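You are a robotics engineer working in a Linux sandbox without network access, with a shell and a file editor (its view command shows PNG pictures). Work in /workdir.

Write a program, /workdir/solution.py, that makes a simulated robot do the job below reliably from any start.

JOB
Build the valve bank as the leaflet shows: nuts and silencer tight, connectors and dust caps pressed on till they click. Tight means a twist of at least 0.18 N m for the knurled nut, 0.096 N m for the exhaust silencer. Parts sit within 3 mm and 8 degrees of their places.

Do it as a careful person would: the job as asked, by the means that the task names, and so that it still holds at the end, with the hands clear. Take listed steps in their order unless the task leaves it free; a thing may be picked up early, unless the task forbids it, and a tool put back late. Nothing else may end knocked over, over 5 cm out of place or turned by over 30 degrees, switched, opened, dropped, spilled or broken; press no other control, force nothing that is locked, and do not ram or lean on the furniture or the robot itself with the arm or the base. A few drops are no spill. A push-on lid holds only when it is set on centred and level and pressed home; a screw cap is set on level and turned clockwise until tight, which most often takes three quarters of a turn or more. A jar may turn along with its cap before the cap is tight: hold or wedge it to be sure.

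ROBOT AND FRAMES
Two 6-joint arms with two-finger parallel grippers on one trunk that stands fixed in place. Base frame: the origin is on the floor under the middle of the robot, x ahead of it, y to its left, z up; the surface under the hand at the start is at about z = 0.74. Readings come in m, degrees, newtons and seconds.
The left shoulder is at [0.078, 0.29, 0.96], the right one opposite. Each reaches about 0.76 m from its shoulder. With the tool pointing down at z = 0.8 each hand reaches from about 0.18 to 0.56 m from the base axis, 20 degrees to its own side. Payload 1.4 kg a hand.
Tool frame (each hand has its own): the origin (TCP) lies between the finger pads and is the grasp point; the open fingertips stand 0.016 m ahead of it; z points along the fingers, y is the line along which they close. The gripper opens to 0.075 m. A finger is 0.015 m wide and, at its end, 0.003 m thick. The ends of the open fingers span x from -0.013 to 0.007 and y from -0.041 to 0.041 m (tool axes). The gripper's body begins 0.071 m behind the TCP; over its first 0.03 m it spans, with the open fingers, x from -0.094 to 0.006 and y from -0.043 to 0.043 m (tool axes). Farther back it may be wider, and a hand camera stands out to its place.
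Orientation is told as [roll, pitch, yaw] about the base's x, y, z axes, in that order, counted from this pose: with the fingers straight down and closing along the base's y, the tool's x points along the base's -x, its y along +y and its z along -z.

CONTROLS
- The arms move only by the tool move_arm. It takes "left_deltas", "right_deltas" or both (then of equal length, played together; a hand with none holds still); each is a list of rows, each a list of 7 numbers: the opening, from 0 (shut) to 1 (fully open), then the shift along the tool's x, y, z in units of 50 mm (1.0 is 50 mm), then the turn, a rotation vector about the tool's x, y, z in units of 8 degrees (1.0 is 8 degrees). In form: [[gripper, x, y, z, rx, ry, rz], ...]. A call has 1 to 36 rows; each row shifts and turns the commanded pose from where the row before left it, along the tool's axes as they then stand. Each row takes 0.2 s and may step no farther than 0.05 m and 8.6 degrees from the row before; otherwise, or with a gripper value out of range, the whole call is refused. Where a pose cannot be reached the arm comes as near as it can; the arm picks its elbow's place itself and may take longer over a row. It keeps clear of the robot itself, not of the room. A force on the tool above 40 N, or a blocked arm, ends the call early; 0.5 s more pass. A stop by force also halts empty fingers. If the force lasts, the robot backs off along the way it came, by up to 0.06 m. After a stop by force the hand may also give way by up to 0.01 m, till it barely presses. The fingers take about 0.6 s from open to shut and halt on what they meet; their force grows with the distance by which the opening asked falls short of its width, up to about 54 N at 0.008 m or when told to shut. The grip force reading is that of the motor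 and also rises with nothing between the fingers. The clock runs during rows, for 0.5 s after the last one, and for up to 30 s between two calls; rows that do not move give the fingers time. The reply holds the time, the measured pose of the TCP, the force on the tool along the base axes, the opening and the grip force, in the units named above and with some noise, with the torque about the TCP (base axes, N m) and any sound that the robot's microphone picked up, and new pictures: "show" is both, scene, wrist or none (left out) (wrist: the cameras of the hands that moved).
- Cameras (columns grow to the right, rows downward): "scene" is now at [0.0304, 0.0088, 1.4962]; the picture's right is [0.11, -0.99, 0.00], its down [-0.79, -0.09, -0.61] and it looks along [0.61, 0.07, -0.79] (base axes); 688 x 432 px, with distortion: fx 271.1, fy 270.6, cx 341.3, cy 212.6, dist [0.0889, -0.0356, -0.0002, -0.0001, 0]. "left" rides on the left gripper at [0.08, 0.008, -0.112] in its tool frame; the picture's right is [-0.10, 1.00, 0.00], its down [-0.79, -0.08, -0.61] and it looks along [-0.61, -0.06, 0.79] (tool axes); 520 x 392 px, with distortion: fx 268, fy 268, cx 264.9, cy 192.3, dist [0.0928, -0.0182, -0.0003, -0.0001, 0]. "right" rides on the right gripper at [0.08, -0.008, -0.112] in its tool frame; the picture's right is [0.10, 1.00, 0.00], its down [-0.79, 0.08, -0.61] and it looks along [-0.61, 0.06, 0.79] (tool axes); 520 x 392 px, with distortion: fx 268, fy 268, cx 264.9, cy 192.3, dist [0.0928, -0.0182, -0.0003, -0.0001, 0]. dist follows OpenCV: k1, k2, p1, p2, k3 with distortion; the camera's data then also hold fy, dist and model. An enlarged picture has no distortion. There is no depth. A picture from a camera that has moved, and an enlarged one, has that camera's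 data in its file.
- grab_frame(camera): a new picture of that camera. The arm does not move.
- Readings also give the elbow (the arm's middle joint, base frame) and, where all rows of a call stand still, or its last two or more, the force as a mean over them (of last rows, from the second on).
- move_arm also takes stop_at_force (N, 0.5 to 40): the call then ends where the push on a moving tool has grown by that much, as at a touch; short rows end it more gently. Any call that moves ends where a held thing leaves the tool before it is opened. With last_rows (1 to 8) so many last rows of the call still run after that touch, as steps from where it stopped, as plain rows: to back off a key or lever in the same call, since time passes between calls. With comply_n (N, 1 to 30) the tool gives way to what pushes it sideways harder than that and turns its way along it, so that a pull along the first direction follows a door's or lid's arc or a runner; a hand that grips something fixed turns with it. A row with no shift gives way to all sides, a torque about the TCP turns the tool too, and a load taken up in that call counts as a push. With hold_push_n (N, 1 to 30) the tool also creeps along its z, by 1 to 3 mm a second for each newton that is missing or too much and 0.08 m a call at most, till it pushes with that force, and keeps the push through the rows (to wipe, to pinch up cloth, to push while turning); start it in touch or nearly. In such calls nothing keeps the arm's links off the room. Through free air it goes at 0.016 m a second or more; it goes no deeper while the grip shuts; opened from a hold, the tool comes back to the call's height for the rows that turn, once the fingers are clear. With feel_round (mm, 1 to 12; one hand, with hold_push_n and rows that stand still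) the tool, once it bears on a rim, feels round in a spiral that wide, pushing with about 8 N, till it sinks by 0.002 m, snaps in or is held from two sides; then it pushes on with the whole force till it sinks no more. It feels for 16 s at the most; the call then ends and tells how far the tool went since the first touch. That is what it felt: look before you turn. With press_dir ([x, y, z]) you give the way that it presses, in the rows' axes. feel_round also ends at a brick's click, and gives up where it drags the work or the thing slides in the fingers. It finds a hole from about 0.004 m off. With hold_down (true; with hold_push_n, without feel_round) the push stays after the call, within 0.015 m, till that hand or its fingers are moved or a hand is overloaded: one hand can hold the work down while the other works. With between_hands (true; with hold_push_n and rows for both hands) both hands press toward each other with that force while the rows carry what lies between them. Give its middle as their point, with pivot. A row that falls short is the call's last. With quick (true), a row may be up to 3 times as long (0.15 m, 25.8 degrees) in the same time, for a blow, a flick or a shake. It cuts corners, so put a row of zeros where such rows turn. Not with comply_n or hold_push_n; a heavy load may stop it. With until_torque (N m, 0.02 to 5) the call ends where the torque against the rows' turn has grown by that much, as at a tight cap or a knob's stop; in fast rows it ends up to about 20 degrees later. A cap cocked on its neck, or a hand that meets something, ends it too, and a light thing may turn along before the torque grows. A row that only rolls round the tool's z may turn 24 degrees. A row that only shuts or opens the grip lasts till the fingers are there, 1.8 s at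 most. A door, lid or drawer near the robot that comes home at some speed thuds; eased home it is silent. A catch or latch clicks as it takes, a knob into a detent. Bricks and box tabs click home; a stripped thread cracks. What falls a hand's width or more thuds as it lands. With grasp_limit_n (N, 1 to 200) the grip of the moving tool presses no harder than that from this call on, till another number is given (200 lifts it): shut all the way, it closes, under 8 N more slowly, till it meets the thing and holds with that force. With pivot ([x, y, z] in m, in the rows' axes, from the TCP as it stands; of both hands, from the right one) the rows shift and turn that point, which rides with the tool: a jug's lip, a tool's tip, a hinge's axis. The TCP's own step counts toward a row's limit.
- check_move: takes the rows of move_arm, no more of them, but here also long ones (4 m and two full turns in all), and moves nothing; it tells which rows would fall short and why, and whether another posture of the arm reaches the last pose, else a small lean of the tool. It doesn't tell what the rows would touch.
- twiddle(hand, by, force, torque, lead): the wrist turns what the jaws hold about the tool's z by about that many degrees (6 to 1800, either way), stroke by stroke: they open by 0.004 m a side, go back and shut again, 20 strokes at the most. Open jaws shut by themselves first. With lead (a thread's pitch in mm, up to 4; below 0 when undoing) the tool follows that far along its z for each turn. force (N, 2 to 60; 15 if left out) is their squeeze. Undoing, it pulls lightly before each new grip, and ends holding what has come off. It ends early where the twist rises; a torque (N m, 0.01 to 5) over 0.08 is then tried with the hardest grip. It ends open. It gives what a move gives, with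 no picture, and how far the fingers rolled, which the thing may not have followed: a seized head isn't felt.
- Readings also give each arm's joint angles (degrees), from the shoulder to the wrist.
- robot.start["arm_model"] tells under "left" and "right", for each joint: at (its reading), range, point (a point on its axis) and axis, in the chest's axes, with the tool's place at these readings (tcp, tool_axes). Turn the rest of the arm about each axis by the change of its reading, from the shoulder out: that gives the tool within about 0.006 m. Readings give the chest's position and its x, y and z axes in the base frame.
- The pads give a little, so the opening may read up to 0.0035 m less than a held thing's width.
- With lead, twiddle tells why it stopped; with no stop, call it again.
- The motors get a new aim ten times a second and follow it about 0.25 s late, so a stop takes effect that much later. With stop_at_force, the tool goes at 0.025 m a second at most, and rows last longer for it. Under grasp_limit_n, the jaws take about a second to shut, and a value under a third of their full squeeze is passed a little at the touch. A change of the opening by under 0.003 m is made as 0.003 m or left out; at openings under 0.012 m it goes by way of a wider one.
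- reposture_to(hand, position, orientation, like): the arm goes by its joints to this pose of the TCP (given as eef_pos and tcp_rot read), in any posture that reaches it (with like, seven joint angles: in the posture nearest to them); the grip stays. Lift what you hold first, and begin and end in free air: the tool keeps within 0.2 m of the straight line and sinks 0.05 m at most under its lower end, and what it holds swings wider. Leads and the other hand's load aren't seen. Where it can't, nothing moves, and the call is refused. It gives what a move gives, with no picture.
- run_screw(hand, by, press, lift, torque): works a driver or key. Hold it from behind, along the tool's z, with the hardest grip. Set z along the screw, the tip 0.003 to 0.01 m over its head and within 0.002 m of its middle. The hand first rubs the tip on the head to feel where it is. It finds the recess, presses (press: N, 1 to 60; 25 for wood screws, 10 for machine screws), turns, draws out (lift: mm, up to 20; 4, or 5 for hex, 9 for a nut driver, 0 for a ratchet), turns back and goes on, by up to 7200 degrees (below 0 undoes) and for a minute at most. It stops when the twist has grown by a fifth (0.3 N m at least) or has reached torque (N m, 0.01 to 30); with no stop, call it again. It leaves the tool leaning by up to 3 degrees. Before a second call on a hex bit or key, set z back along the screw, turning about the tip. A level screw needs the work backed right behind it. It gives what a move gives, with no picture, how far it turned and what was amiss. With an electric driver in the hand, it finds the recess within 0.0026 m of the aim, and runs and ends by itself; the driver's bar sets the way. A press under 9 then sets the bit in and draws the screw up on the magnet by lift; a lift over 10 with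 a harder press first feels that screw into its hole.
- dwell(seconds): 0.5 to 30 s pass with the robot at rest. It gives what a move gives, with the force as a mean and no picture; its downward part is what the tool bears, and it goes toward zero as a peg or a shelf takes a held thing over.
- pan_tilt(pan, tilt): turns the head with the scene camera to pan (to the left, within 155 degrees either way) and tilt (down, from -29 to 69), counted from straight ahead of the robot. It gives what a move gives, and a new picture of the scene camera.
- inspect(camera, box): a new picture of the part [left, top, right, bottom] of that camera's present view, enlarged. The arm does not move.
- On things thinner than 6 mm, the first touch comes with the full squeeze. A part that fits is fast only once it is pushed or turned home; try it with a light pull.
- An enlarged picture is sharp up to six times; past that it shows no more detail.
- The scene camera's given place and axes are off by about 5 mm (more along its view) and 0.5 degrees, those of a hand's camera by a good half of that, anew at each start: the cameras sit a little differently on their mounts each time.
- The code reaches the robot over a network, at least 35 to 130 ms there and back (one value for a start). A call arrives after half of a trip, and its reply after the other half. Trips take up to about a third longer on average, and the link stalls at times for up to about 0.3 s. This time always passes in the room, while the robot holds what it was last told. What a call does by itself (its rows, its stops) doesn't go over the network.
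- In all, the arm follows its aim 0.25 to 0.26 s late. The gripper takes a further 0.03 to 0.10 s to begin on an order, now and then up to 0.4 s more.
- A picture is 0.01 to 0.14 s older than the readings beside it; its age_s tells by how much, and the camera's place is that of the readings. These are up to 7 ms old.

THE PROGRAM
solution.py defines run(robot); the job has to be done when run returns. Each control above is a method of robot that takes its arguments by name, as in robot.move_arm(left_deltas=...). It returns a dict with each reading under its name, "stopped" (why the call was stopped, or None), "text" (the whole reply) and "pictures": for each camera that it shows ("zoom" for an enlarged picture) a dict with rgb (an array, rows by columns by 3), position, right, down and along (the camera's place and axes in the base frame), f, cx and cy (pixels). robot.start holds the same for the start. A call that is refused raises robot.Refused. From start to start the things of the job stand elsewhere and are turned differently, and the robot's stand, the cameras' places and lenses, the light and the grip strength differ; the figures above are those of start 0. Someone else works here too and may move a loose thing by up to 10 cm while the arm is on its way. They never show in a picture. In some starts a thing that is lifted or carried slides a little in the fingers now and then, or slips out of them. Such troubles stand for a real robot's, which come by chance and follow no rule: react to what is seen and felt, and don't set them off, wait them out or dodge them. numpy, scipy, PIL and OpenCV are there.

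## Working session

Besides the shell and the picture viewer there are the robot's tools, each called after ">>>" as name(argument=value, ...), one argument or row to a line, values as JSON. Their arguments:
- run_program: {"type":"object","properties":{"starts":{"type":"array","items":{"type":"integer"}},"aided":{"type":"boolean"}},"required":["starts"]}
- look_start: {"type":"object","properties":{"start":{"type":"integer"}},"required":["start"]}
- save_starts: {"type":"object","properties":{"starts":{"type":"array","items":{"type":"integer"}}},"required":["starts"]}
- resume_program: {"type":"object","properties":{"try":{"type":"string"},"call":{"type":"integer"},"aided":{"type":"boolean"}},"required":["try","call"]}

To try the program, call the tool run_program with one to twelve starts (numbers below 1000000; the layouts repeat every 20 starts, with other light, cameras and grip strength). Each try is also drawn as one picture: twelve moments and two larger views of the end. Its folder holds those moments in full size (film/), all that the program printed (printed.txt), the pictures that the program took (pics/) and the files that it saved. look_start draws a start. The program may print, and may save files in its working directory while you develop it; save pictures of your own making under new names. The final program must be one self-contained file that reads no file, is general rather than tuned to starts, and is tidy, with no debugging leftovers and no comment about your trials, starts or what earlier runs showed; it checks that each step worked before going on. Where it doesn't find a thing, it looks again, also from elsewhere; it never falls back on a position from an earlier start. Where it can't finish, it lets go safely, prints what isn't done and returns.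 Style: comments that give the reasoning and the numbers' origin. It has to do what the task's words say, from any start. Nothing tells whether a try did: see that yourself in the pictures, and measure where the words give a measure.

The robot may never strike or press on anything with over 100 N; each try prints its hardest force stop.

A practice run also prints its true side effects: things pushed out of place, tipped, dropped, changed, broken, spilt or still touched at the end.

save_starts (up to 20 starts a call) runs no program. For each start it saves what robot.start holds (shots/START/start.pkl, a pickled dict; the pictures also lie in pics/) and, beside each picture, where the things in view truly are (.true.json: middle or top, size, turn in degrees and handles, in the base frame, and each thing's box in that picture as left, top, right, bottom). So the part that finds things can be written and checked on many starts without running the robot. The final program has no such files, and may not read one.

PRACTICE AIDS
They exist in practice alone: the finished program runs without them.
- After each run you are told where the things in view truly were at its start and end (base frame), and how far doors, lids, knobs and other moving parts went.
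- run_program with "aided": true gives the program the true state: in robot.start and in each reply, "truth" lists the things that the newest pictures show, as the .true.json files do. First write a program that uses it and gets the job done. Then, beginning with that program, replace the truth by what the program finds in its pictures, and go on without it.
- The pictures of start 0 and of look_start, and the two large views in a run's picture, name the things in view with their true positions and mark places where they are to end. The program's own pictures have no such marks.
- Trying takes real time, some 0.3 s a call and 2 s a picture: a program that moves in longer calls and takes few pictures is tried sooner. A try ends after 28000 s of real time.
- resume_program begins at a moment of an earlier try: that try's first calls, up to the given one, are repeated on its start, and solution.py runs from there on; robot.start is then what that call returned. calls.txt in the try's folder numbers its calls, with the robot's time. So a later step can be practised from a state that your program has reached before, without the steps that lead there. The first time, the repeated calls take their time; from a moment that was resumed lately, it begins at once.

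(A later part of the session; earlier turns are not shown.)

>>> run_program(
  starts=[109,110,111,112],
)

```text
start 109: the program ran to its end; ended at 984 s after 606 calls; force stops 0; side effects: none; picture: runs/023_start109/film.png
truly, at the start (base frame, m): steel spacer middle [0.323, 0.287, 0.752], turned -60.0 degrees; seal ring middle [0.374, 0.317, 0.752], turned -60.0 degrees; solenoid coil middle [0.454, 0.363, 0.77], turned -60.0 degrees; steel spacer middle [0.359, 0.225, 0.752], turned -60.0 degrees; seal ring middle [0.411, 0.255, 0.752], turned -60.0 degrees; solenoid coil middle [0.49, 0.301, 0.77], turned -60.0 degrees; steel spacer middle [0.395, 0.162, 0.752], turned -60.0 degrees; seal ring middle [0.447, 0.192, 0.752], turned -60.0 degrees; solenoid coil middle [0.526, 0.239, 0.77], turned -60.0 degrees; knurled nut middle [0.466, -0.251, 0.754], turned -105.0 degrees; valve connector middle [0.53, -0.268, 0.763], turned -105.0 degrees; dust cap middle [0.408, -0.235, 0.755], turned -105.0 degrees; knurled nut middle [0.447, -0.32, 0.754], turned -105.0 degrees; valve connector middle [0.511, -0.338, 0.763], turned -105.0 degrees; dust cap middle [0.389, -0.305, 0.755], turned -105.0 degrees; knurled nut middle [0.428, -0.39, 0.754], turned -105.0 degrees
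truly, at the end (base frame, m): steel spacer middle [0.323, 0.287, 0.752], turned -60.0 degrees; seal ring middle [0.374, 0.317, 0.752], turned -60.0 degrees; solenoid coil middle [0.454, 0.363, 0.77], turned -60.0 degrees; steel spacer middle [0.359, 0.225, 0.752], turned -60.0 degrees; seal ring middle [0.411, 0.255, 0.752], turned -60.0 degrees; solenoid coil middle [0.49, 0.301, 0.77], turned -60.0 degrees; steel spacer middle [0.395, 0.162, 0.752], turned -60.0 degrees; seal ring middle [0.447, 0.192, 0.752], turned -60.0 degrees; solenoid coil middle [0.526, 0.239, 0.77], turned -60.0 degrees; knurled nut middle [0.466, -0.251, 0.754], turned -105.0 degrees; valve connector middle [0.53, -0.268, 0.763], turned -105.0 degrees; dust cap middle [0.458, 0.062, 0.79], turned -115.0 degrees; knurled nut middle [0.447, -0.32, 0.754], turned -105.0 degrees; valve connector middle [0.511, -0.338, 0.763], turned -105.0 degrees; dust cap middle [0.458, -0.082, 0.79], turned 156.0 degrees; knurled nut middle [0.428, -0.39, 0.754], turned -105.0 degrees
silencer: practice drop
left dust cap: the dust cap is not where it was
left dust cap: practice drop
middle dust cap: practice drop
right dust cap: a pose was out of reach
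right dust cap: practice drop
right dust cap: a pose was out of reach
undone []

start 110: the program ran to its end; ended at 969 s after 624 calls; force stops 0; side effects: none; picture: runs/023_start110/film.png
truly, at the start (base frame, m): steel spacer middle [0.414, 0.329, 0.752], turned -64.0 degrees; seal ring middle [0.468, 0.356, 0.752], turned -64.0 degrees; solenoid coil middle [0.55, 0.396, 0.77], turned -64.0 degrees; steel spacer middle [0.445, 0.265, 0.752], turned -64.0 degrees; seal ring middle [0.499, 0.291, 0.752], turned -64.0 degrees; solenoid coil middle [0.582, 0.331, 0.77], turned -64.0 degrees; steel spacer middle [0.477, 0.2, 0.752], turned -64.0 degrees; seal ring middle [0.531, 0.226, 0.752], turned -64.0 degrees; solenoid coil middle [0.613, 0.267, 0.77], turned -64.0 degrees; knurled nut middle [0.535, -0.288, 0.754], turned -83.0 degrees; valve connector middle [0.601, -0.28, 0.763], turned -83.0 degrees; dust cap middle [0.475, -0.295, 0.755], turned -83.0 degrees; knurled nut middle [0.543, -0.359, 0.754], turned -83.0 degrees; valve connector middle [0.609, -0.351, 0.763], turned -83.0 degrees; dust cap middle [0.484, -0.366, 0.755], turned -83.0 degrees; knurled nut middle [0.552, -0.431, 0.754], turned -83.0 degrees
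truly, at the end (base frame, m): steel spacer middle [0.414, 0.329, 0.752], turned -64.0 degrees; seal ring middle [0.468, 0.356, 0.752], turned -64.0 degrees; solenoid coil middle [0.55, 0.396, 0.77], turned -64.0 degrees; steel spacer middle [0.445, 0.265, 0.752], turned -64.0 degrees; seal ring middle [0.499, 0.291, 0.752], turned -64.0 degrees; solenoid coil middle [0.582, 0.331, 0.77], turned -64.0 degrees; steel spacer middle [0.477, 0.2, 0.752], turned -64.0 degrees; seal ring middle [0.531, 0.226, 0.752], turned -64.0 degrees; solenoid coil middle [0.613, 0.267, 0.77], turned -64.0 degrees; knurled nut middle [0.535, -0.288, 0.754], turned -83.0 degrees; valve connector middle [0.601, -0.28, 0.763], turned -83.0 degrees; dust cap middle [0.458, -0.082, 0.79], turned -155.0 degrees; knurled nut middle [0.544, -0.359, 0.754], turned -83.0 degrees; valve connector middle [0.61, -0.351, 0.763], turned -83.0 degrees; dust cap middle [0.458, 0.062, 0.79], turned -73.0 degrees; knurled nut middle [0.552, -0.431, 0.754], turned -83.0 degrees
silencer: practice drop
left dust cap: practice drop
middle dust cap: practice drop
right dust cap: stopped in row 2 (right hand): the arm was blocked (hand on something outside); the commanded pose is now the measured one
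right dust cap: practice drop
undone []

start 111: the program ran to its end; ended at 1277 s after 744 calls; force stops 0; side effects: none; picture: runs/023_start111/film.png
truly, at the start (base frame, m): steel spacer middle [0.417, 0.33, 0.752], turned -81.0 degrees; seal ring middle [0.477, 0.34, 0.752], turned -81.0 degrees; solenoid coil middle [0.567, 0.355, 0.77], turned -81.0 degrees; steel spacer middle [0.429, 0.259, 0.752], turned -81.0 degrees; seal ring middle [0.488, 0.269, 0.752], turned -81.0 degrees; solenoid coil middle [0.579, 0.284, 0.77], turned -81.0 degrees; steel spacer middle [0.441, 0.188, 0.752], turned -81.0 degrees; seal ring middle [0.5, 0.198, 0.752], turned -81.0 degrees; solenoid coil middle [0.591, 0.213, 0.77], turned -81.0 degrees; knurled nut middle [0.492, -0.299, 0.754], turned -87.0 degrees; valve connector middle [0.558, -0.295, 0.763], turned -87.0 degrees; dust cap middle [0.432, -0.303, 0.755], turned -87.0 degrees; knurled nut middle [0.496, -0.371, 0.754], turned -87.0 degrees; valve connector middle [0.562, -0.367, 0.763], turned -87.0 degrees; dust cap middle [0.436, -0.375, 0.755], turned -87.0 degrees; knurled nut middle [0.5, -0.443, 0.754], turned -87.0 degrees
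truly, at the end (base frame, m): steel spacer middle [0.417, 0.33, 0.752], turned -81.0 degrees; seal ring middle [0.477, 0.34, 0.752], turned -81.0 degrees; solenoid coil middle [0.567, 0.355, 0.77], turned -81.0 degrees; steel spacer middle [0.429, 0.259, 0.752], turned -81.0 degrees; seal ring middle [0.488, 0.269, 0.752], turned -81.0 degrees; solenoid coil middle [0.579, 0.284, 0.77], turned -81.0 degrees; steel spacer middle [0.441, 0.188, 0.752], turned -81.0 degrees; seal ring middle [0.5, 0.198, 0.752], turned -81.0 degrees; solenoid coil middle [0.591, 0.213, 0.77], turned -81.0 degrees; knurled nut middle [0.492, -0.299, 0.754], turned -87.0 degrees; valve connector middle [0.558, -0.295, 0.763], turned -87.0 degrees; dust cap middle [0.458, -0.082, 0.79], turned -115.0 degrees; knurled nut middle [0.496, -0.371, 0.754], turned -87.0 degrees; valve connector middle [0.562, -0.367, 0.763], turned -87.0 degrees; dust cap middle [0.458, 0.062, 0.79], turned -76.0 degrees; knurled nut middle [0.5, -0.443, 0.754], turned -87.0 degrees
silencer: practice drop
left dust cap: practice drop
middle dust cap: practice drop
right dust cap: practice drop
right dust cap: a pose was out of reach
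right dust cap: a pose was out of reach
right dust cap: a pose was out of reach
undone []

start 112: the program ran to its end; ended at 1028 s after 654 calls; force stops 0; side effects: none; picture: runs/023_start112/film.png
truly, at the start (base frame, m): steel spacer middle [0.436, 0.374, 0.752], turned -93.0 degrees; seal ring middle [0.496, 0.37, 0.752], turned -93.0 degrees; solenoid coil middle [0.588, 0.365, 0.77], turned -93.0 degrees; steel spacer middle [0.432, 0.302, 0.752], turned -93.0 degrees; seal ring middle [0.492, 0.299, 0.752], turned -93.0 degrees; solenoid coil middle [0.584, 0.293, 0.77], turned -93.0 degrees; steel spacer middle [0.428, 0.23, 0.752], turned -93.0 degrees; seal ring middle [0.488, 0.227, 0.752], turned -93.0 degrees; solenoid coil middle [0.58, 0.221, 0.77], turned -93.0 degrees; knurled nut middle [0.465, -0.346, 0.754], turned -57.0 degrees; valve connector middle [0.521, -0.309, 0.763], turned -57.0 degrees; dust cap middle [0.415, -0.378, 0.755], turned -57.0 degrees; knurled nut middle [0.505, -0.406, 0.754], turned -57.0 degrees; valve connector middle [0.56, -0.37, 0.763], turned -57.0 degrees; dust cap middle [0.454, -0.439, 0.755], turned -57.0 degrees; knurled nut middle [0.544, -0.466, 0.754], turned -57.0 degrees
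truly, at the end (base frame, m): steel spacer middle [0.436, 0.374, 0.752], turned -93.0 degrees; seal ring middle [0.496, 0.37, 0.752], turned -93.0 degrees; solenoid coil middle [0.588, 0.365, 0.77], turned -93.0 degrees; steel spacer middle [0.432, 0.302, 0.752], turned -93.0 degrees; seal ring middle [0.492, 0.299, 0.752], turned -93.0 degrees; solenoid coil middle [0.584, 0.293, 0.77], turned -93.0 degrees; steel spacer middle [0.428, 0.23, 0.752], turned -93.0 degrees; seal ring middle [0.488, 0.227, 0.752], turned -93.0 degrees; solenoid coil middle [0.58, 0.221, 0.77], turned -93.0 degrees; knurled nut middle [0.465, -0.346, 0.754], turned -57.0 degrees; valve connector middle [0.521, -0.309, 0.763], turned -57.0 degrees; dust cap middle [0.458, -0.082, 0.79], turned -65.0 degrees; knurled nut middle [0.505, -0.406, 0.754], turned -57.0 degrees; valve connector middle [0.554, -0.376, 0.763], turned -58.0 degrees; dust cap middle [0.458, 0.062, 0.79], turned -37.0 degrees; knurled nut middle [0.544, -0.466, 0.754], turned -57.0 degrees
silencer: practice drop
silencer: stopped in row 6 (right hand): the held thing left the tool; the commanded pose is now the measured one
left dust cap: practice drop
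middle dust cap: practice drop
right dust cap: the dust cap is not where it was
right dust cap: practice drop
undone []
```

```bash
cd /workdir; ls; ls runs | tail -12; wc -l src/*
```

```text
__pycache__
ba.py
build.py
cp.py
dbg.py
dev.py
dims.json
exp1.py
exp10.py
exp11.py
exp12.py
exp2.py
exp3.py
exp4.py
exp5.py
exp6.py
exp7.py
exp8.py
exp9.py
explib.py
grid.py
ja.py
jl.py
jp.py
kin.py
lastpics.py
lib0.py
mont.py
pics
plot.py
pmodel.py
runs
shots
solution.py
src
src_ctx3
src_ctx4
start0
sub.py
t1.py
t10.py
t11.py
t12.py
t13.py
t14.py
t15.py
t16.py
t17.py
t18.py
t19.py
t2.py
t20.py
t21.py
t22.py
t23.py
t24.py
t25.py
t26.py
t27.py
t28.py
t29.py
t3.py
t30.py
t31.py
t4.py
t40.py
t41.py
t42.py
t43.py
t44.py
t5.py
t6.py
t7.py
t8.py
t9.py
tmp
020_start2
020_start4
021_start101
021_start103
022_start105
022_start106
022_start107
022_start108
023_start109
023_start110
023_start111
023_start112
   12 src/00_head.py
   84 src/10_geom.py
  127 src/20_shape.py
  104 src/30_models.py
  217 src/40_fit.py
  250 src/45_find.py
  338 src/50_hand.py
  151 src/55_plan.py
  622 src/60_job.py
 1905 total
```

```bash
cd /workdir; cat src/60_job.py
```

```text
# ---------------------------------------------------------------- the job

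class Step:
    """One part to be fitted. Heights are those of the part over its seat."""

    def __init__(self, name, kind, seat, gates, inside, let_go=0.0, torque=None, click=False, on=None):
        self.name, self.kind = name, kind
        self.seat = seat                # in the frame of the bank, or of the base's part
        self.base = None
        self.gates = gates              # where it meets an edge on its way down, the highest first
        self.inside = inside            # below this it has passed them all
        self.let_go = let_go
        self.torque, self.click = torque, click
        self.on = on                    # the step that has to be done first
        self.hand = None                # the hand that has taken its part
        self.ways = []                  # the (hand, tilt) of each try
        self.engaged = False            # the part is past its gates
        self.snug = False               # its thread has begun to resist
        self.fast = not (torque or click)       # tight, clicked or in need of neither
        self.at = None                  # its pose in the room, once it is fitted


def leaflet():
    """The steps in the leaflet's order, each row from the left."""
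    def row(name, kinds, x, z, gates, inside, below=(None,) * 3, **more):
        return [Step(f"{side} {name}", kind, pose((x, y, z)), gates, inside, on=on, **more)
                for side, y, kind, on in zip(("left", "middle", "right"), STATIONS, kinds, below)]

    shoulder = 58.7         # where the tube widens under its thread
    # The torques are those asked for, 0.096 and 0.18 N m, and 0.16 for the reading's friction.
    silencer = Step("silencer", SILENCER, pose((*EXHAUST, 0)), [8], 6.0, torque=0.26)
    caps = row("dust cap", [CAP] * 3, NIPPLE_X, 5, [NIPPLE_TOP - 5], 4.5, click=True)
    # The spacer slides the last 12 mm by itself: lower down, the coil's guide pins are in the fingers' way.
    spacers = row("spacer", [SPACER] * 3, 0, 0, [TUBE_TOP, shoulder], 14, let_go=12)
    coils = row("coil", COILS, 0, 9, [TUBE_TOP - 9, shoulder - 9], 2.0, spacers)
    rings = row("seal ring", [RING] * 3, 0, 51, [TUBE_TOP - 51, shoulder - 51], 2.0, coils)
    nuts = row("nut", [NUT] * 3, 0, 59, [TUBE_TOP - 59], 9.0, rings, torque=0.34)
    connectors = row("connector", [CONNECTOR] * 3, 0, 0, [6.5], 3.5, nuts, click=True)
    for connector, base in zip(connectors, coils):      # a coil has some play between its pins
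        connector.base, connector.seat = base, pose((PLUG_X, 0, PLUG_Z))
    return [silencer, *caps, *spacers, *coils, *rings, *nuts, *connectors]


class Job:
    TRIES = 6

    def __init__(self, robot):
        self.robot = robot
        self.hands = [Hand(robot, side) for side in ("left", "right")]
        self.steps = leaflet()
        self.head = self.bank = None
        self.loose = []                 # the parts on the bench
        self.surveyed = False           # whether that list can be trusted
        self.acquainted = set()
        self.taken = []                 # the parts as they stood when they were picked up
        self.tried = []                 # the tool's axes in regrasps that have failed
        self.head_poses = itertools.cycle(Head.POSES)

    # ---- knowing the room

    def survey(self):
        self.park(*self.hands)
        if self.bank is None:
            self.head = Head(self.robot, *next(self.head_poses))
            self.bank = self.head.find_bank()
            if self.bank is None:
                raise Mishap("the manifold is not in sight")
        wanted = [kind for kind in KINDS if any(step.kind is kind and step.at is None for step in self.steps)]
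        before, self.loose = self.loose, self.head.survey(wanted + [HOLDER], self.built(), self.bank)
        for part in self.loose if self.acquainted else ():
            part.strayed = not any(np.linalg.norm((old.at - part.at)[:2, 3]) < 5 and not old.strayed for old in before)
        self.surveyed = True
        log("survey p%d" % self.robot.pics, self.bank[:3, 3], len(self.loose), *["%s %s %.0f;" % (p.kind.name, p.at[:2, 3].round(), yaw_of(p.at)) for p in self.loose if p.strayed or not before])  #D

    @staticmethod
    def park(*hands):
        for hand in hands:
            if not hand.parked:
                hand.move(*flight(hand, hand.home), step=45)

    def built(self, without=None):
        """The bank with what has been fitted to it."""
        shape = bank_shape(1.5)
        for done in self.steps:
            if done.at is not None and done is not without:
                shape.add(done.kind.rough, inverse(self.bank) @ done.at)
        return shape

    def obstacles(self, without=None):
        things = [(self.built(), self.bank)] + [(part.kind.rough, part.at) for part in self.loose if part is not without]
        return np.vstack([carry(at, shape.edges(np.array([-500.0, 0, 500]))[0]) for shape, at in things])

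    def look_at_bank(self, hand, others=()):
        """Correct the hand's pose by a picture of the bank; others are things that may hide it."""
        before = hand.tool  #D
        seen = hand.sight(hand.picture(), self.built(), self.bank, others=others, least=0.42)
        log("  bank p%d" % self.robot.pics, seen is not None, round(hand.last_fit.share, 2), hand.last_fit.count, g6(gap(before, hand.tool)))  #D
        return seen is not None

    def acquaint(self, hand):
        """Before a hand first works, learn how its camera sits and how far its readings are off."""
        side = np.sign(hand.chain.points[0, 1])
        views = [((430, 130 * side, 930), -25 * side, 10), ((470, 0, 900), -35 * side, 30), ((470, 60 * side, 890), 15 * side, 15)]
        hand.opening = FULL_OPENING
        sightings = 0
        for number, (place, yaw, tilt) in enumerate(views):
            hand.move(pose(place, hand_rot(yaw, tilt)), step=45)
            if number == 0:
                hand.calibrate()
                log("calibrate", hand.side, g6(gap(inverse(hand.nominal_mount), inverse(hand.mount))))  #D
            sightings += self.look_at_bank(hand)
        if sightings < 2:
            raise Mishap(f"the {hand.side} hand's camera doesn't find the manifold")
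        own = [part for part in self.loose if part.at[1, 3] * side > 0 and not part.strayed]
        if own:
            board = pose((*np.mean([part.at[:2, 3] for part in own], axis=0), MAT_Z))
            shape = Shape()
            for part in own:
                shape.add(part.kind.rough, inverse(board) @ part.at)
            for yaw, tilt in ((-15 * side, 10), (20 * side, 30)):
                hand.move(pose(board[:3, 3] + (-25, 0, 150), hand_rot(yaw, tilt)), step=45)
                before = hand.tool  #D
                hand.sight(hand.picture(), shape, board, np.linalg.inv(spread((6, 6, 0.7), (0.2, 0.2, 0.7))), least=0.42)
                log("  board p%d" % self.robot.pics, round(hand.last_fit.share, 2), hand.last_fit.count, g6(gap(before, hand.tool)))  #D
        self.acquainted.add(hand.side)

    def call_up(self, hand):
        """Clear the way for a hand that is to work."""
        self.park(*[other for other in self.hands if other is not hand])
        if hand.side not in self.acquainted:
            self.acquaint(hand)

    # ---- choosing

    def seat_of(self, step):
        return (step.base.at if step.base else self.bank) @ step.seat

    def best_seat(self, hand, step, hold, obstacles):
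        """The turn of the seat that is easiest to reach with this hold, as (cost, pose)."""
        above = raised(self.seat_of(step), step.let_go)
        cost, to = best_variant(hand, step.kind, above, hold, CLEAR_Z + 12 - above[2, 3], step.kind.width + 10,
                                obstacles, 30 if step.torque else 0)
        return cost, raised(to, -step.let_go)

    def choose(self, step, parts):
        """The easiest way to do a step, as (hand, part, tilt, the turn of the part's pose to grip it by), or None."""
        kind, best = step.kind, (math.inf,)
        for part in parts:
            obstacles = self.obstacles(without=part)
            for hand in self.hands:
                if part.at[1, 3] * np.sign(hand.chain.points[0, 1]) < -130:
                    continue
                for tilt in TILTS:
                    # Steep views are better, near parts go first, and what has failed gives way to something new.
                    cost = 0.15 * tilt + 0.01 * part.at[0, 3] + 3 * step.ways.count((hand, tilt))
                    hold = grasp(kind, tilt)
                    if cost < best[0]:
                        more, at = best_variant(hand, kind, part.at, hold, kind.height + 15, kind.width + 16,
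                                                obstacles, heading(hand, part.at))
                        cost += more
                    if cost < best[0]:
                        cost += self.best_seat(hand, step, hold, obstacles)[0]
                        best = min(best, (cost, hand, part, tilt, at), key=lambda entry: entry[0])
        if best[0] == math.inf:
            return None
        log("choose %.1f" % best[0], best[1].side, best[2].at[:2, 3].round(), "tilt", best[3], "yaw %.0f" % yaw_of(best[4]))  #D
        return best[1:]

    # ---- taking a part

    def look_at_part(self, hand, part, at, error, span):
        """The pose of a part that is within about error mm of at. Unless it has strayed, it stands level on its board."""
        kind, (drop, lean) = part.kind, (error, 3.0) if part.strayed else (0.5, 0.2)
        doubt = np.linalg.inv(spread((error, error, drop), (lean, lean, error if kind.period else 0.01), at[:3, :3]))
        picture = hand.picture(carry(at, kind.middle), span)
        near = [(other.kind.rough, other.at) for other in self.loose if other is not part and other.kind is not UNKNOWN]
        seen = hand.sight(picture, kind.shape, at, doubt, near if part.strayed else (), least=0.55)
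        log("  part p%d" % self.robot.pics, round(hand.last_fit.share, 2), hand.last_fit.count, seen is not None and g6(gap(at, seen)))  #D
        if seen is None:
            raise Mishap(f"the {kind.name} is not where it was")
        return seen

    def pick_up(self, hand, part, at, hold, width, opening):
        """Take a part with the tool at hold in the frame at. It may have been moved, so the hand looks as it comes down."""
        kind = part.kind
        hand.opening = opening
        over = carry(at, kind.rough.points)[:, 2].max() + 12 - carry(at @ hold, FINGERTIP)[2]
        hand.move(*flight(hand, raised(at @ hold, over)), step=40)
        hand.renew_aim()
        at = self.look_at_part(hand, part, at, 6, kind.width + 80)
        hand.move(raised(at @ hold, over), raised(at @ hold, 4), step=15)
        at = self.look_at_part(hand, part, at, 1.5, kind.width + 45)
        hand.move(at @ hold)
        self.take_hold(hand, kind, at, hold, 1.0, 0.9, width=width)
        self.loose.remove(part)
        self.taken.append(part)
        hand.rise(25)
        self.look_at_load(hand)

    def fetch(self, step):
        """Pick up a part for this step: one that stands in its place, as long as there is any."""
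        if not self.surveyed:
            self.survey()
        kind = step.kind
        hand, part, tilt, at = (self.choose(step, [part for part in self.loose if part.kind is kind and not part.strayed])
                                or self.retrieve(step))
        self.call_up(hand)
        step.ways.append((hand, tilt))
        self.pick_up(hand, part, at, grasp(kind, tilt), kind.width, kind.width + 16)
        step.hand = hand

    @staticmethod
    def take_hold(hand, kind, at, hold, level, height, width=None, squeeze=None):
        """Shut the fingers, which stand round a part, once they are within these mm of their place."""
        hand.settle(at @ hold, level, height)
        log("  settle", carry(at @ hold, FINGERTIP) - carry(hand.tool, FINGERTIP))  #D
        held = Part(kind, inverse(hand.tool) @ at)
        held.width = width or kind.width
        hand.grip(0, grasp_limit_n=squeeze or kind.squeeze)
        hand.load = held
        if not hand.holds():
            raise Mishap(f"the fingers have missed the {kind.name}")

    def look_at_load(self, hand):
        """Measure how the part lies in the fingers: it may have slid."""
        kind = hand.load.kind
        if not hand.holds():
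            raise Mishap(f"the {kind.name} has left the fingers")
        guess = hand.mount @ hand.load.at
        picture = hand.picture(carry(hand.camera @ guess, kind.middle), kind.width + 45)
        doubt = np.linalg.inv(spread(2, (4, 4, 4 if kind.period else 0.01), guess[:3, :3]))
        fit = search_shape(picture, kind.shape, guess, doubt, hand.blockers(load=False))
        if fit.share < 0.75:
            log("  LEANING?", round(fit.share, 2))  #D
            fit = max(fit, search_leaning(picture, kind.shape, guess, hand.blockers(load=False), not kind.period), key=Fit.merit)
        log("  load p%d" % self.robot.pics, round(fit.share, 2), fit.count, g6(gap(hand.camera @ guess, hand.camera @ fit.at)), "w %.1f" % hand.width)  #D
        if fit.merit() < 0.6:
            raise Mishap(f"the {kind.name} lies askew in the fingers")
        hand.load.at = inverse(hand.mount) @ fit.at

    # ---- parts that have strayed

    def set_down(self, hand):
        """Set the load on the free bench, as near to standing as can be, and return it as a strayed part."""
        load = hand.load
        cost, tool = best_set_down(hand, load, self.obstacles())
        if tool is None:
            raise Mishap(f"there is no room to set the {load.kind.name} down")
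        log("  set down %.1f lean %.0f" % (cost, lean_of(tool @ load.at)), tool[:3, 3], tool[:3, 2])  #D
        hand.move(*flight(hand, raised(tool, 30)), step=30)
        self.look_at_bank(hand)
        hand.move(raised(tool, 6), step=10)
        hand.settle(raised(tool, 2), 2.0, 1.0, 4)
        hand.settle(raised(tool, -1), 2.0, 0.5, 3)
        log("  touch", gap(tool, hand.tool)[:3], hand.force)  #D
        part = Part(load.kind, hand.tool @ load.at, strayed=True)
        hand.let_go()
        hand.rise(load.kind.height + 15)
        self.loose.append(part)
        return part

    def examine(self, hand, kind, suspect):
        """Look with a hand's camera, from up to three sides, for a part of this kind where the suspect is.

        If it is found, it takes the suspect's place among the loose parts.
        """
        points = carry(suspect.at, suspect.kind.rough.points)
        spot = np.r_[points.mean(axis=0)[:2], BLOCK_Z if points[:, 2].min() > BLOCK_Z - 10 else MAT_Z - 2]
        others = [part for part in self.loose if part is not suspect
                  and not (part.kind is UNKNOWN and np.linalg.norm(part.at[:3, 3] - spot) < 2 * kind.width)]
        obstacles = self.obstacles()
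        hand.opening = FULL_OPENING
        for yaw in heading(hand, suspect.at) + np.array([0, 50, -50]):
< truncated lines 274-344 >
...ax(step.gates[0] + 12, step.kind.stand + CLEAR_Z + 10 - seat[2, 3]))
        hand.move(*flight(hand, over), step=35)
        self.look_at_bank(hand)
        hand.clicked = False
        for _ in range(2):
            hand.move(self.tool_for(hand, seat, step.gates[0] + 10), step=20)
            if not self.look_at_bank(hand):
                raise Mishap("the bank is not seen from over the seat")
            if step.base:
                self.measure_again(hand, step.base)
            self.look_at_load(hand)
            seat = self.reachable_seat(hand, step)
            if self.lower(hand, step, seat):
                step.engaged = True
                return
        raise Mishap(f"the {step.kind.name} doesn't go on")

    def lower(self, hand, step, seat):
        """Lower the part past its gates, steering it along the seat's axis. False if it stays caught.

        A load pulls the arm up to 6 mm aside, and the joints stick and slip; the trim takes that out.
        """
        foot = hand.load.at[:3, 3]
        trim, push, stalls, waits = np.zeros(3), 0.0, 0, 0
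        last = self.offset(hand, seat)[2]
        height = last + gap(hand.read, hand.aim)[2]
        for _ in range(50):
            *aside, z = self.offset(hand, seat)
            log("    z%.1f push %.1f" % (height, push), self.offset(hand, seat), trim[:2], hand.force)  #D
            if z < step.inside:
                return True
            # Once it is on the tube or in the hole, these guide it.
            guided = z < step.gates[0] - 3
            trim[:2] = np.clip(trim[:2] - (0.2 if guided else 0.65) * np.array(aside), -10, 10)
            stalls = stalls + 1 if height < z - 4.4 and last - z < 0.3 else 0
            push = min(push + 0.7, 2.1) if stalls else max(push - 0.7, 0.0)
            waits += 1
            if guided or waits > 4 or math.hypot(*aside) < 0.9 + 0.5 * max(0.0, z - step.gates[0] - 3):
                free = min([z - gate for gate in step.gates if gate < z + 2] + [z - step.let_go + 3])
                stride = float(np.clip(free - 4, 1.5, 12))
                height, waits = max(height - stride, z - 3.5 - stride), min(waits, 3)
            last = z
            aim = nudged(hand.reading_for(self.tool_for(hand, seat, height)), np.r_[trim, 0, 0, 0])
            aim = hand.leaning(aim, foot, push)
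            hand.send(hand.between(hand.aim, aim, 5) + [aim])
            if stalls in (3, 5):
                hand.wiggle(stalls + 1)
            elif stalls > 6:
                break
        return False

    def press(self, hand, step):
        """Push straight down, harder and harder, till it clicks. Push fits take up to about 25 N."""
        hand.grip(0, grasp_limit_n=step.kind.squeeze * 1.7)
        try:
            for force in range(4, 34, 3):
                if hand.clicked:
                    break
                aim = hand.leaning(hand.read, hand.load.at[:3, 3], force)
                hand.send(hand.between(hand.aim, aim, 8, 3) + [aim] * 2)
                log("    press", force, self.offset(hand, self.seat_of(step)), hand.force, hand.clicked, "w %.1f" % hand.width)  #D
        finally:
            step.fast |= hand.clicked

    # ---- checking

    def look_at_fitted(self, hand, step, at, heights=(0,)):
        """The pose of the step's part, looked for near these heights over at; None if it isn't on the seat's axis."""
        kind, reach = step.kind, max(heights)
        picture = hand.picture(carry(raised(at, reach / 2), kind.middle), kind.width + 50 + reach)
        back = inverse(hand.camera)
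        doubt = np.linalg.inv(spread((1, 1, 2.5), (2, 2, 8 if kind.period else 0.01), back[:3, :3]))
        blockers = hand.blockers() + [(self.built(without=step), back @ self.bank, -0.3)]
        yaws = (0, 20, 40) if reach and kind is SILENCER else (0,)
        fits = [search_shape(picture, kind.shape, back @ spun(raised(at, height), yaw), doubt, blockers)
                for height in heights for yaw in yaws]
        if reach and max(map(Fit.merit, fits)) < 0.7:       # it may hang cocked on an edge; so free a fit has to be a good one
            leaning = [search_leaning(picture, kind.shape, back @ raised(at, gate), blockers, not kind.period) for gate in step.gates]
            fits += [fit for fit in leaning if fit.share > 0.68]
        fit = max(fits, key=Fit.merit)
        # Only its size tells its distance, so it is slid along the line of sight onto the axis.
        seen = hand.camera @ fit.at
        sight = unit(carry(seen, kind.middle) - hand.camera[:3, 3])
        slide = (at - seen)[:2, 3] @ sight[:2] / (sight[:2] @ sight[:2])
        seen[:3, 3] += slide * sight * (lean_of(seen) < 5)
        rel = inverse(self.seat_of(step)) @ seen  #D
        log("  fitted p%d" % self.robot.pics, step.name, round(fit.share, 2), fit.count, rel[:3, 3], "slide %.1f lean %.1f yaw %.1f" % (slide, lean_of(seen), yaw_of(rel)))  #D
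        on_axis = abs(slide) < 8 and np.linalg.norm((at - seen)[:2, 3]) < 3 + 0.3 * lean_of(seen)
        return seen if fit.merit() > 0.55 and on_axis else None

    def measure_again(self, hand, step):
        """A coil that its nut has pulled upright may also have turned a little between its pins."""
        seen = self.look_at_fitted(hand, step, step.at)
        step.at = pose(step.at[:3, 3], yawed(yaw_of(step.at if seen is None else seen)))

    def accept(self, step, seen):
        """Mark the step done if its part is fast, and seen well within the 3 mm and 8 degrees allowed."""
        seat = self.seat_of(step)
        if seen is None or not step.fast or seen[2, 3] - seat[2, 3] > 2 or lean_of(seen) > 5:
            return False
        if step.kind.period == 360 and abs(wrapped(yaw_of(seen) - yaw_of(seat))) > 6:
            return False
        # Till its nut is tight, a coil leans back by a degree or two.
        step.at = pose(seat[:3, 3], seen[:3, :3] if step.kind in COILS else yawed(yaw_of(seen)))
        return True

    # ---- screwing

    def screw(self, hand, step):
        """Turn the held part clockwise, stroke by stroke, till it takes the step's torque."""
        kind, axis, obstacles = step.kind, pose(self.seat_of(step)[:3, 3]), self.obstacles()
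        opening = kind.width + 14
        tilt, first, last = best_stroke(hand, kind, axis, opening, obstacles)
        if kind.period:                     # whole sixths of a turn bring the fingers back onto flats
            first = last + (first - last + 10) // kind.period * kind.period
        log("  stroke", tilt, first, last)  #D
        hold = raised(grasp(kind, tilt), kind.height / 10 if kind is NUT else 0.5)
        height = self.offset(hand, axis)[2]
        yaw = end = yaw_of(hand.tool @ hand.load.at)        # the first stroke is made as the part is held
        while end - 10 > last and easy_to_turn(hand, self.tool_for(hand, spun(axis, end - 10), height), opening, obstacles):
            end -= 10
        idle, firm = [], False
        for stroke in range(45):
            end = self.stroke(hand, step, axis, yaw, yaw if step.snug and not firm else end, height, idle, firm)
            if step.fast:
                return
            height = max(height - kind.pitch * (yaw - end) / 360, 0.0)
            hand.let_go()
            hand.opening = opening
            firm = step.snug
            yaw = first - 30 * firm         # the last degrees are given from mid-stroke, where the wrist is surest
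            hand.move(*[spun(raised(axis, height), a) @ hold for a in np.linspace(end, yaw, 2 + int(abs(yaw - end) / 8))[1:]])
            if stroke % 4 == 0 or height < 2.5 or firm:
                hand.renew_aim()
                at = spun(raised(axis, height), end)
                self.look_at_bank(hand, [(kind.rough, at)])
                seen = self.look_at_fitted(hand, step, at)
                if seen is None:
                    raise Mishap(f"the {kind.name} is not seen on its thread")
                height, end = seen[2, 3] - axis[2, 3], yaw_of(seen)
            shift = wrapped(end - yaw + 15, kind.period) - 15 if kind.period else 0
            yaw += shift
            at, end = spun(raised(axis, height), yaw), last
            if abs(shift) > 3:
                hand.move(at @ hold)
            self.take_hold(hand, kind, at, hold, *((1.0, 1.0) if firm else (1.5, 1.8)), squeeze=50 if firm else None)
        raise Mishap(f"the {kind.name} doesn't get tight")

    def stroke(self, hand, step, axis, yaw, end, height, idle, firm):
        """Turn the held part from yaw toward end, and return the yaw that is reached.

        The torque grows by 0.04 N m a degree once the part is home. The light grip of the long turns
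        slips at about the torque that is wanted, and wanders off the part as it does. So such a stroke
        ends where the part is snug, and the rest is given with a new, firm grip, in small steps.
        """
        start, twist = yaw, 0.0
        while yaw > end + 1 and not step.fast and step.snug == firm:
            near = height < 1.2 + (step.kind is SILENCER)       # from this side the silencer looks 1 mm high
            way = min(yaw - end, 2.5 if firm and twist > 0.1 else 5 if firm else 15 if near else 180)
            z = self.offset(hand, axis)[2]
            aims = [hand.reading_for(self.tool_for(hand, spun(axis, a), z)) for a in np.linspace(yaw, yaw - way, 1 + math.ceil(way / 7.8))[1:]]
            aims = [hand.leaning(aim, hand.load.at[:3, 3], 2.0, twist if twist > 0.1 else 0) for aim in aims]
            hand.send(hand.between(hand.aim, aims[0], 10) + aims[1:] + aims[-1:])
            yaw -= way
            # The joints' own friction shows in the torque; it is what the free turns took.
            if height > 2.5 and not firm:
                idle.append(hand.twist(axis[:3, 3]))
            twist = hand.twist(axis[:3, 3]) - (np.median(idle) if idle else 0.08)
            log("     %.0f" % yaw, self.offset(hand, axis), "raw %.2f twist %.2f" % (hand.twist(axis[:3, 3]), twist), hand.force, "w %.1f" % hand.width, firm)  #D
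            step.snug = twist > 0.13 or firm and start - yaw < 50
            step.fast = firm and twist > step.torque
        return yaw

    # ---- one step

    def look_at_seat(self, hand, step):
        """After a mishap: the pose of the part if it is on its tube, nipple or thread, at whatever height."""
        kind, obstacles = step.kind, self.obstacles()
        holds = [grasp(kind, tilt) for tilt in TILTS]
        _, seat, hold = min(((*self.best_seat(hand, step, hold, obstacles), hold) for hold in holds), key=lambda entry: entry[0])
        view = raised(seat @ hold, step.gates[0] + kind.height + 10)
        hand.opening = kind.width + 16
        hand.move(*flight(hand, view), step=30)
        self.look_at_bank(hand)
        return self.look_at_fitted(hand, step, seat, np.arange(0, step.gates[0] + 3, 5))

    def take_up(self, hand, step, seen):
        """Grip a part again that is on its seat's axis but not yet as it should be."""
        kind, obstacles = step.kind, self.obstacles()
        holds = [grasp(kind, tilt) for tilt in TILTS]
        options = [(*best_variant(hand, kind, seen, hold, kind.height + 10, kind.width + 14, obstacles, 30 if step.torque else 0), hold)
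                   for hold in holds]
        cost, at, hold = min(options, key=lambda entry: entry[0])
        if cost == math.inf:
            raise Mishap(f"the {kind.name} can't be gripped where it sits")
        hand.opening = kind.width + 14
        hand.move(raised(at @ hold, kind.height + 10), at @ hold, step=12)
        self.take_hold(hand, kind, at, hold, 1.2, 1.2)
        hand.clicked = False
        step.fast = not (step.torque or step.click)
        step.engaged = not step.fast and lean_of(seen) < 5 and (seen - self.seat_of(step))[2, 3] < step.inside
        if not step.engaged:
            hand.rise(20)

    def fit(self, step):
        """One try at a step, from wherever an earlier try has left its part."""
        hand = step.hand
        if hand and not hand.load:
            seen = self.look_at_seat(hand, step)
            if self.accept(step, seen):
                return
            if seen is not None:
                self.take_up(hand, step, seen)
        if not (hand and hand.load):
            step.hand, step.engaged = None, False
            self.fetch(step)
        hand = step.hand
        if not step.engaged:
            self.set_on(hand, step)
        checkpoint(step.name.replace(" ", "_") + "_in", self.robot, self)  #D
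        if step.torque:
            self.screw(hand, step)
        elif step.click:
            self.press(hand, step)
        seat = pose(self.seat_of(step)[:3, 3], yawed(yaw_of(hand.tool @ hand.load.at)))
        hand.let_go()
        hand.rise(22)
        self.look_at_bank(hand, [(step.kind.rough, seat)])
        if not self.accept(step, self.look_at_fitted(hand, step, seat)):
            raise Mishap(f"the {step.kind.name} " + ("is not seen in its place" if step.fast else "hasn't clicked"))
        if step.kind is NUT:
            self.measure_again(hand, step.on.on)

    def get_clear(self, step, keep):
        """After a mishap: raise the hands. A part that is still in the air is kept or set down."""
        for hand in self.hands:
            if hand.parked:
                continue
            hand.relax()
            hand.grip(hand.opening)
            if hand.opening == 0 and (step.engaged or not hand.holds()):
                hand.let_go()
            if carry(hand.tool, FINGERTIP)[2] < CLEAR_Z + 20:
                hand.rise(30)
            hand.move(aloft(hand, hand.tool), step=15)
            hand.renew_aim()
            if hand.load and not (keep and hand is step.hand):
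                step.hand = None
                self.set_down(hand)
        step.snug |= step.engaged
        self.surveyed &= any(hand.load for hand in self.hands)

    def do(self, step):
        """Try a step till it has worked; the last round only clears the hands away."""
        for attempt in range(self.TRIES + 1):
            try:
                if attempt:
                    self.get_clear(step, keep=attempt % 2 == 1 and attempt < self.TRIES)
                if attempt < self.TRIES:
                    self.fit(step)
                return
            except (Mishap, self.robot.Refused) as mishap:
                print(f"{step.name}: {mishap}")
                log("MISHAP [%d]" % self.robot.n, step.name, mishap)  #D
                checkpoint("mishap%d" % self.robot.n, self.robot, self)  #D


def run(robot):
    job = Job(robot)
    for step in job.steps:
        if step.on is None or step.on.at is not None:
            job.do(step)
    for hand in job.hands:
        try:
            job.park(hand)
        except (Mishap, robot.Refused) as mishap:
            print(f"The {hand.side} hand is not back at its side: {mishap}")
    undone = [step.name for step in job.steps if step.at is None]
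    print("Not done: " + ", ".join(undone) if undone else "The valve bank is built.")
```

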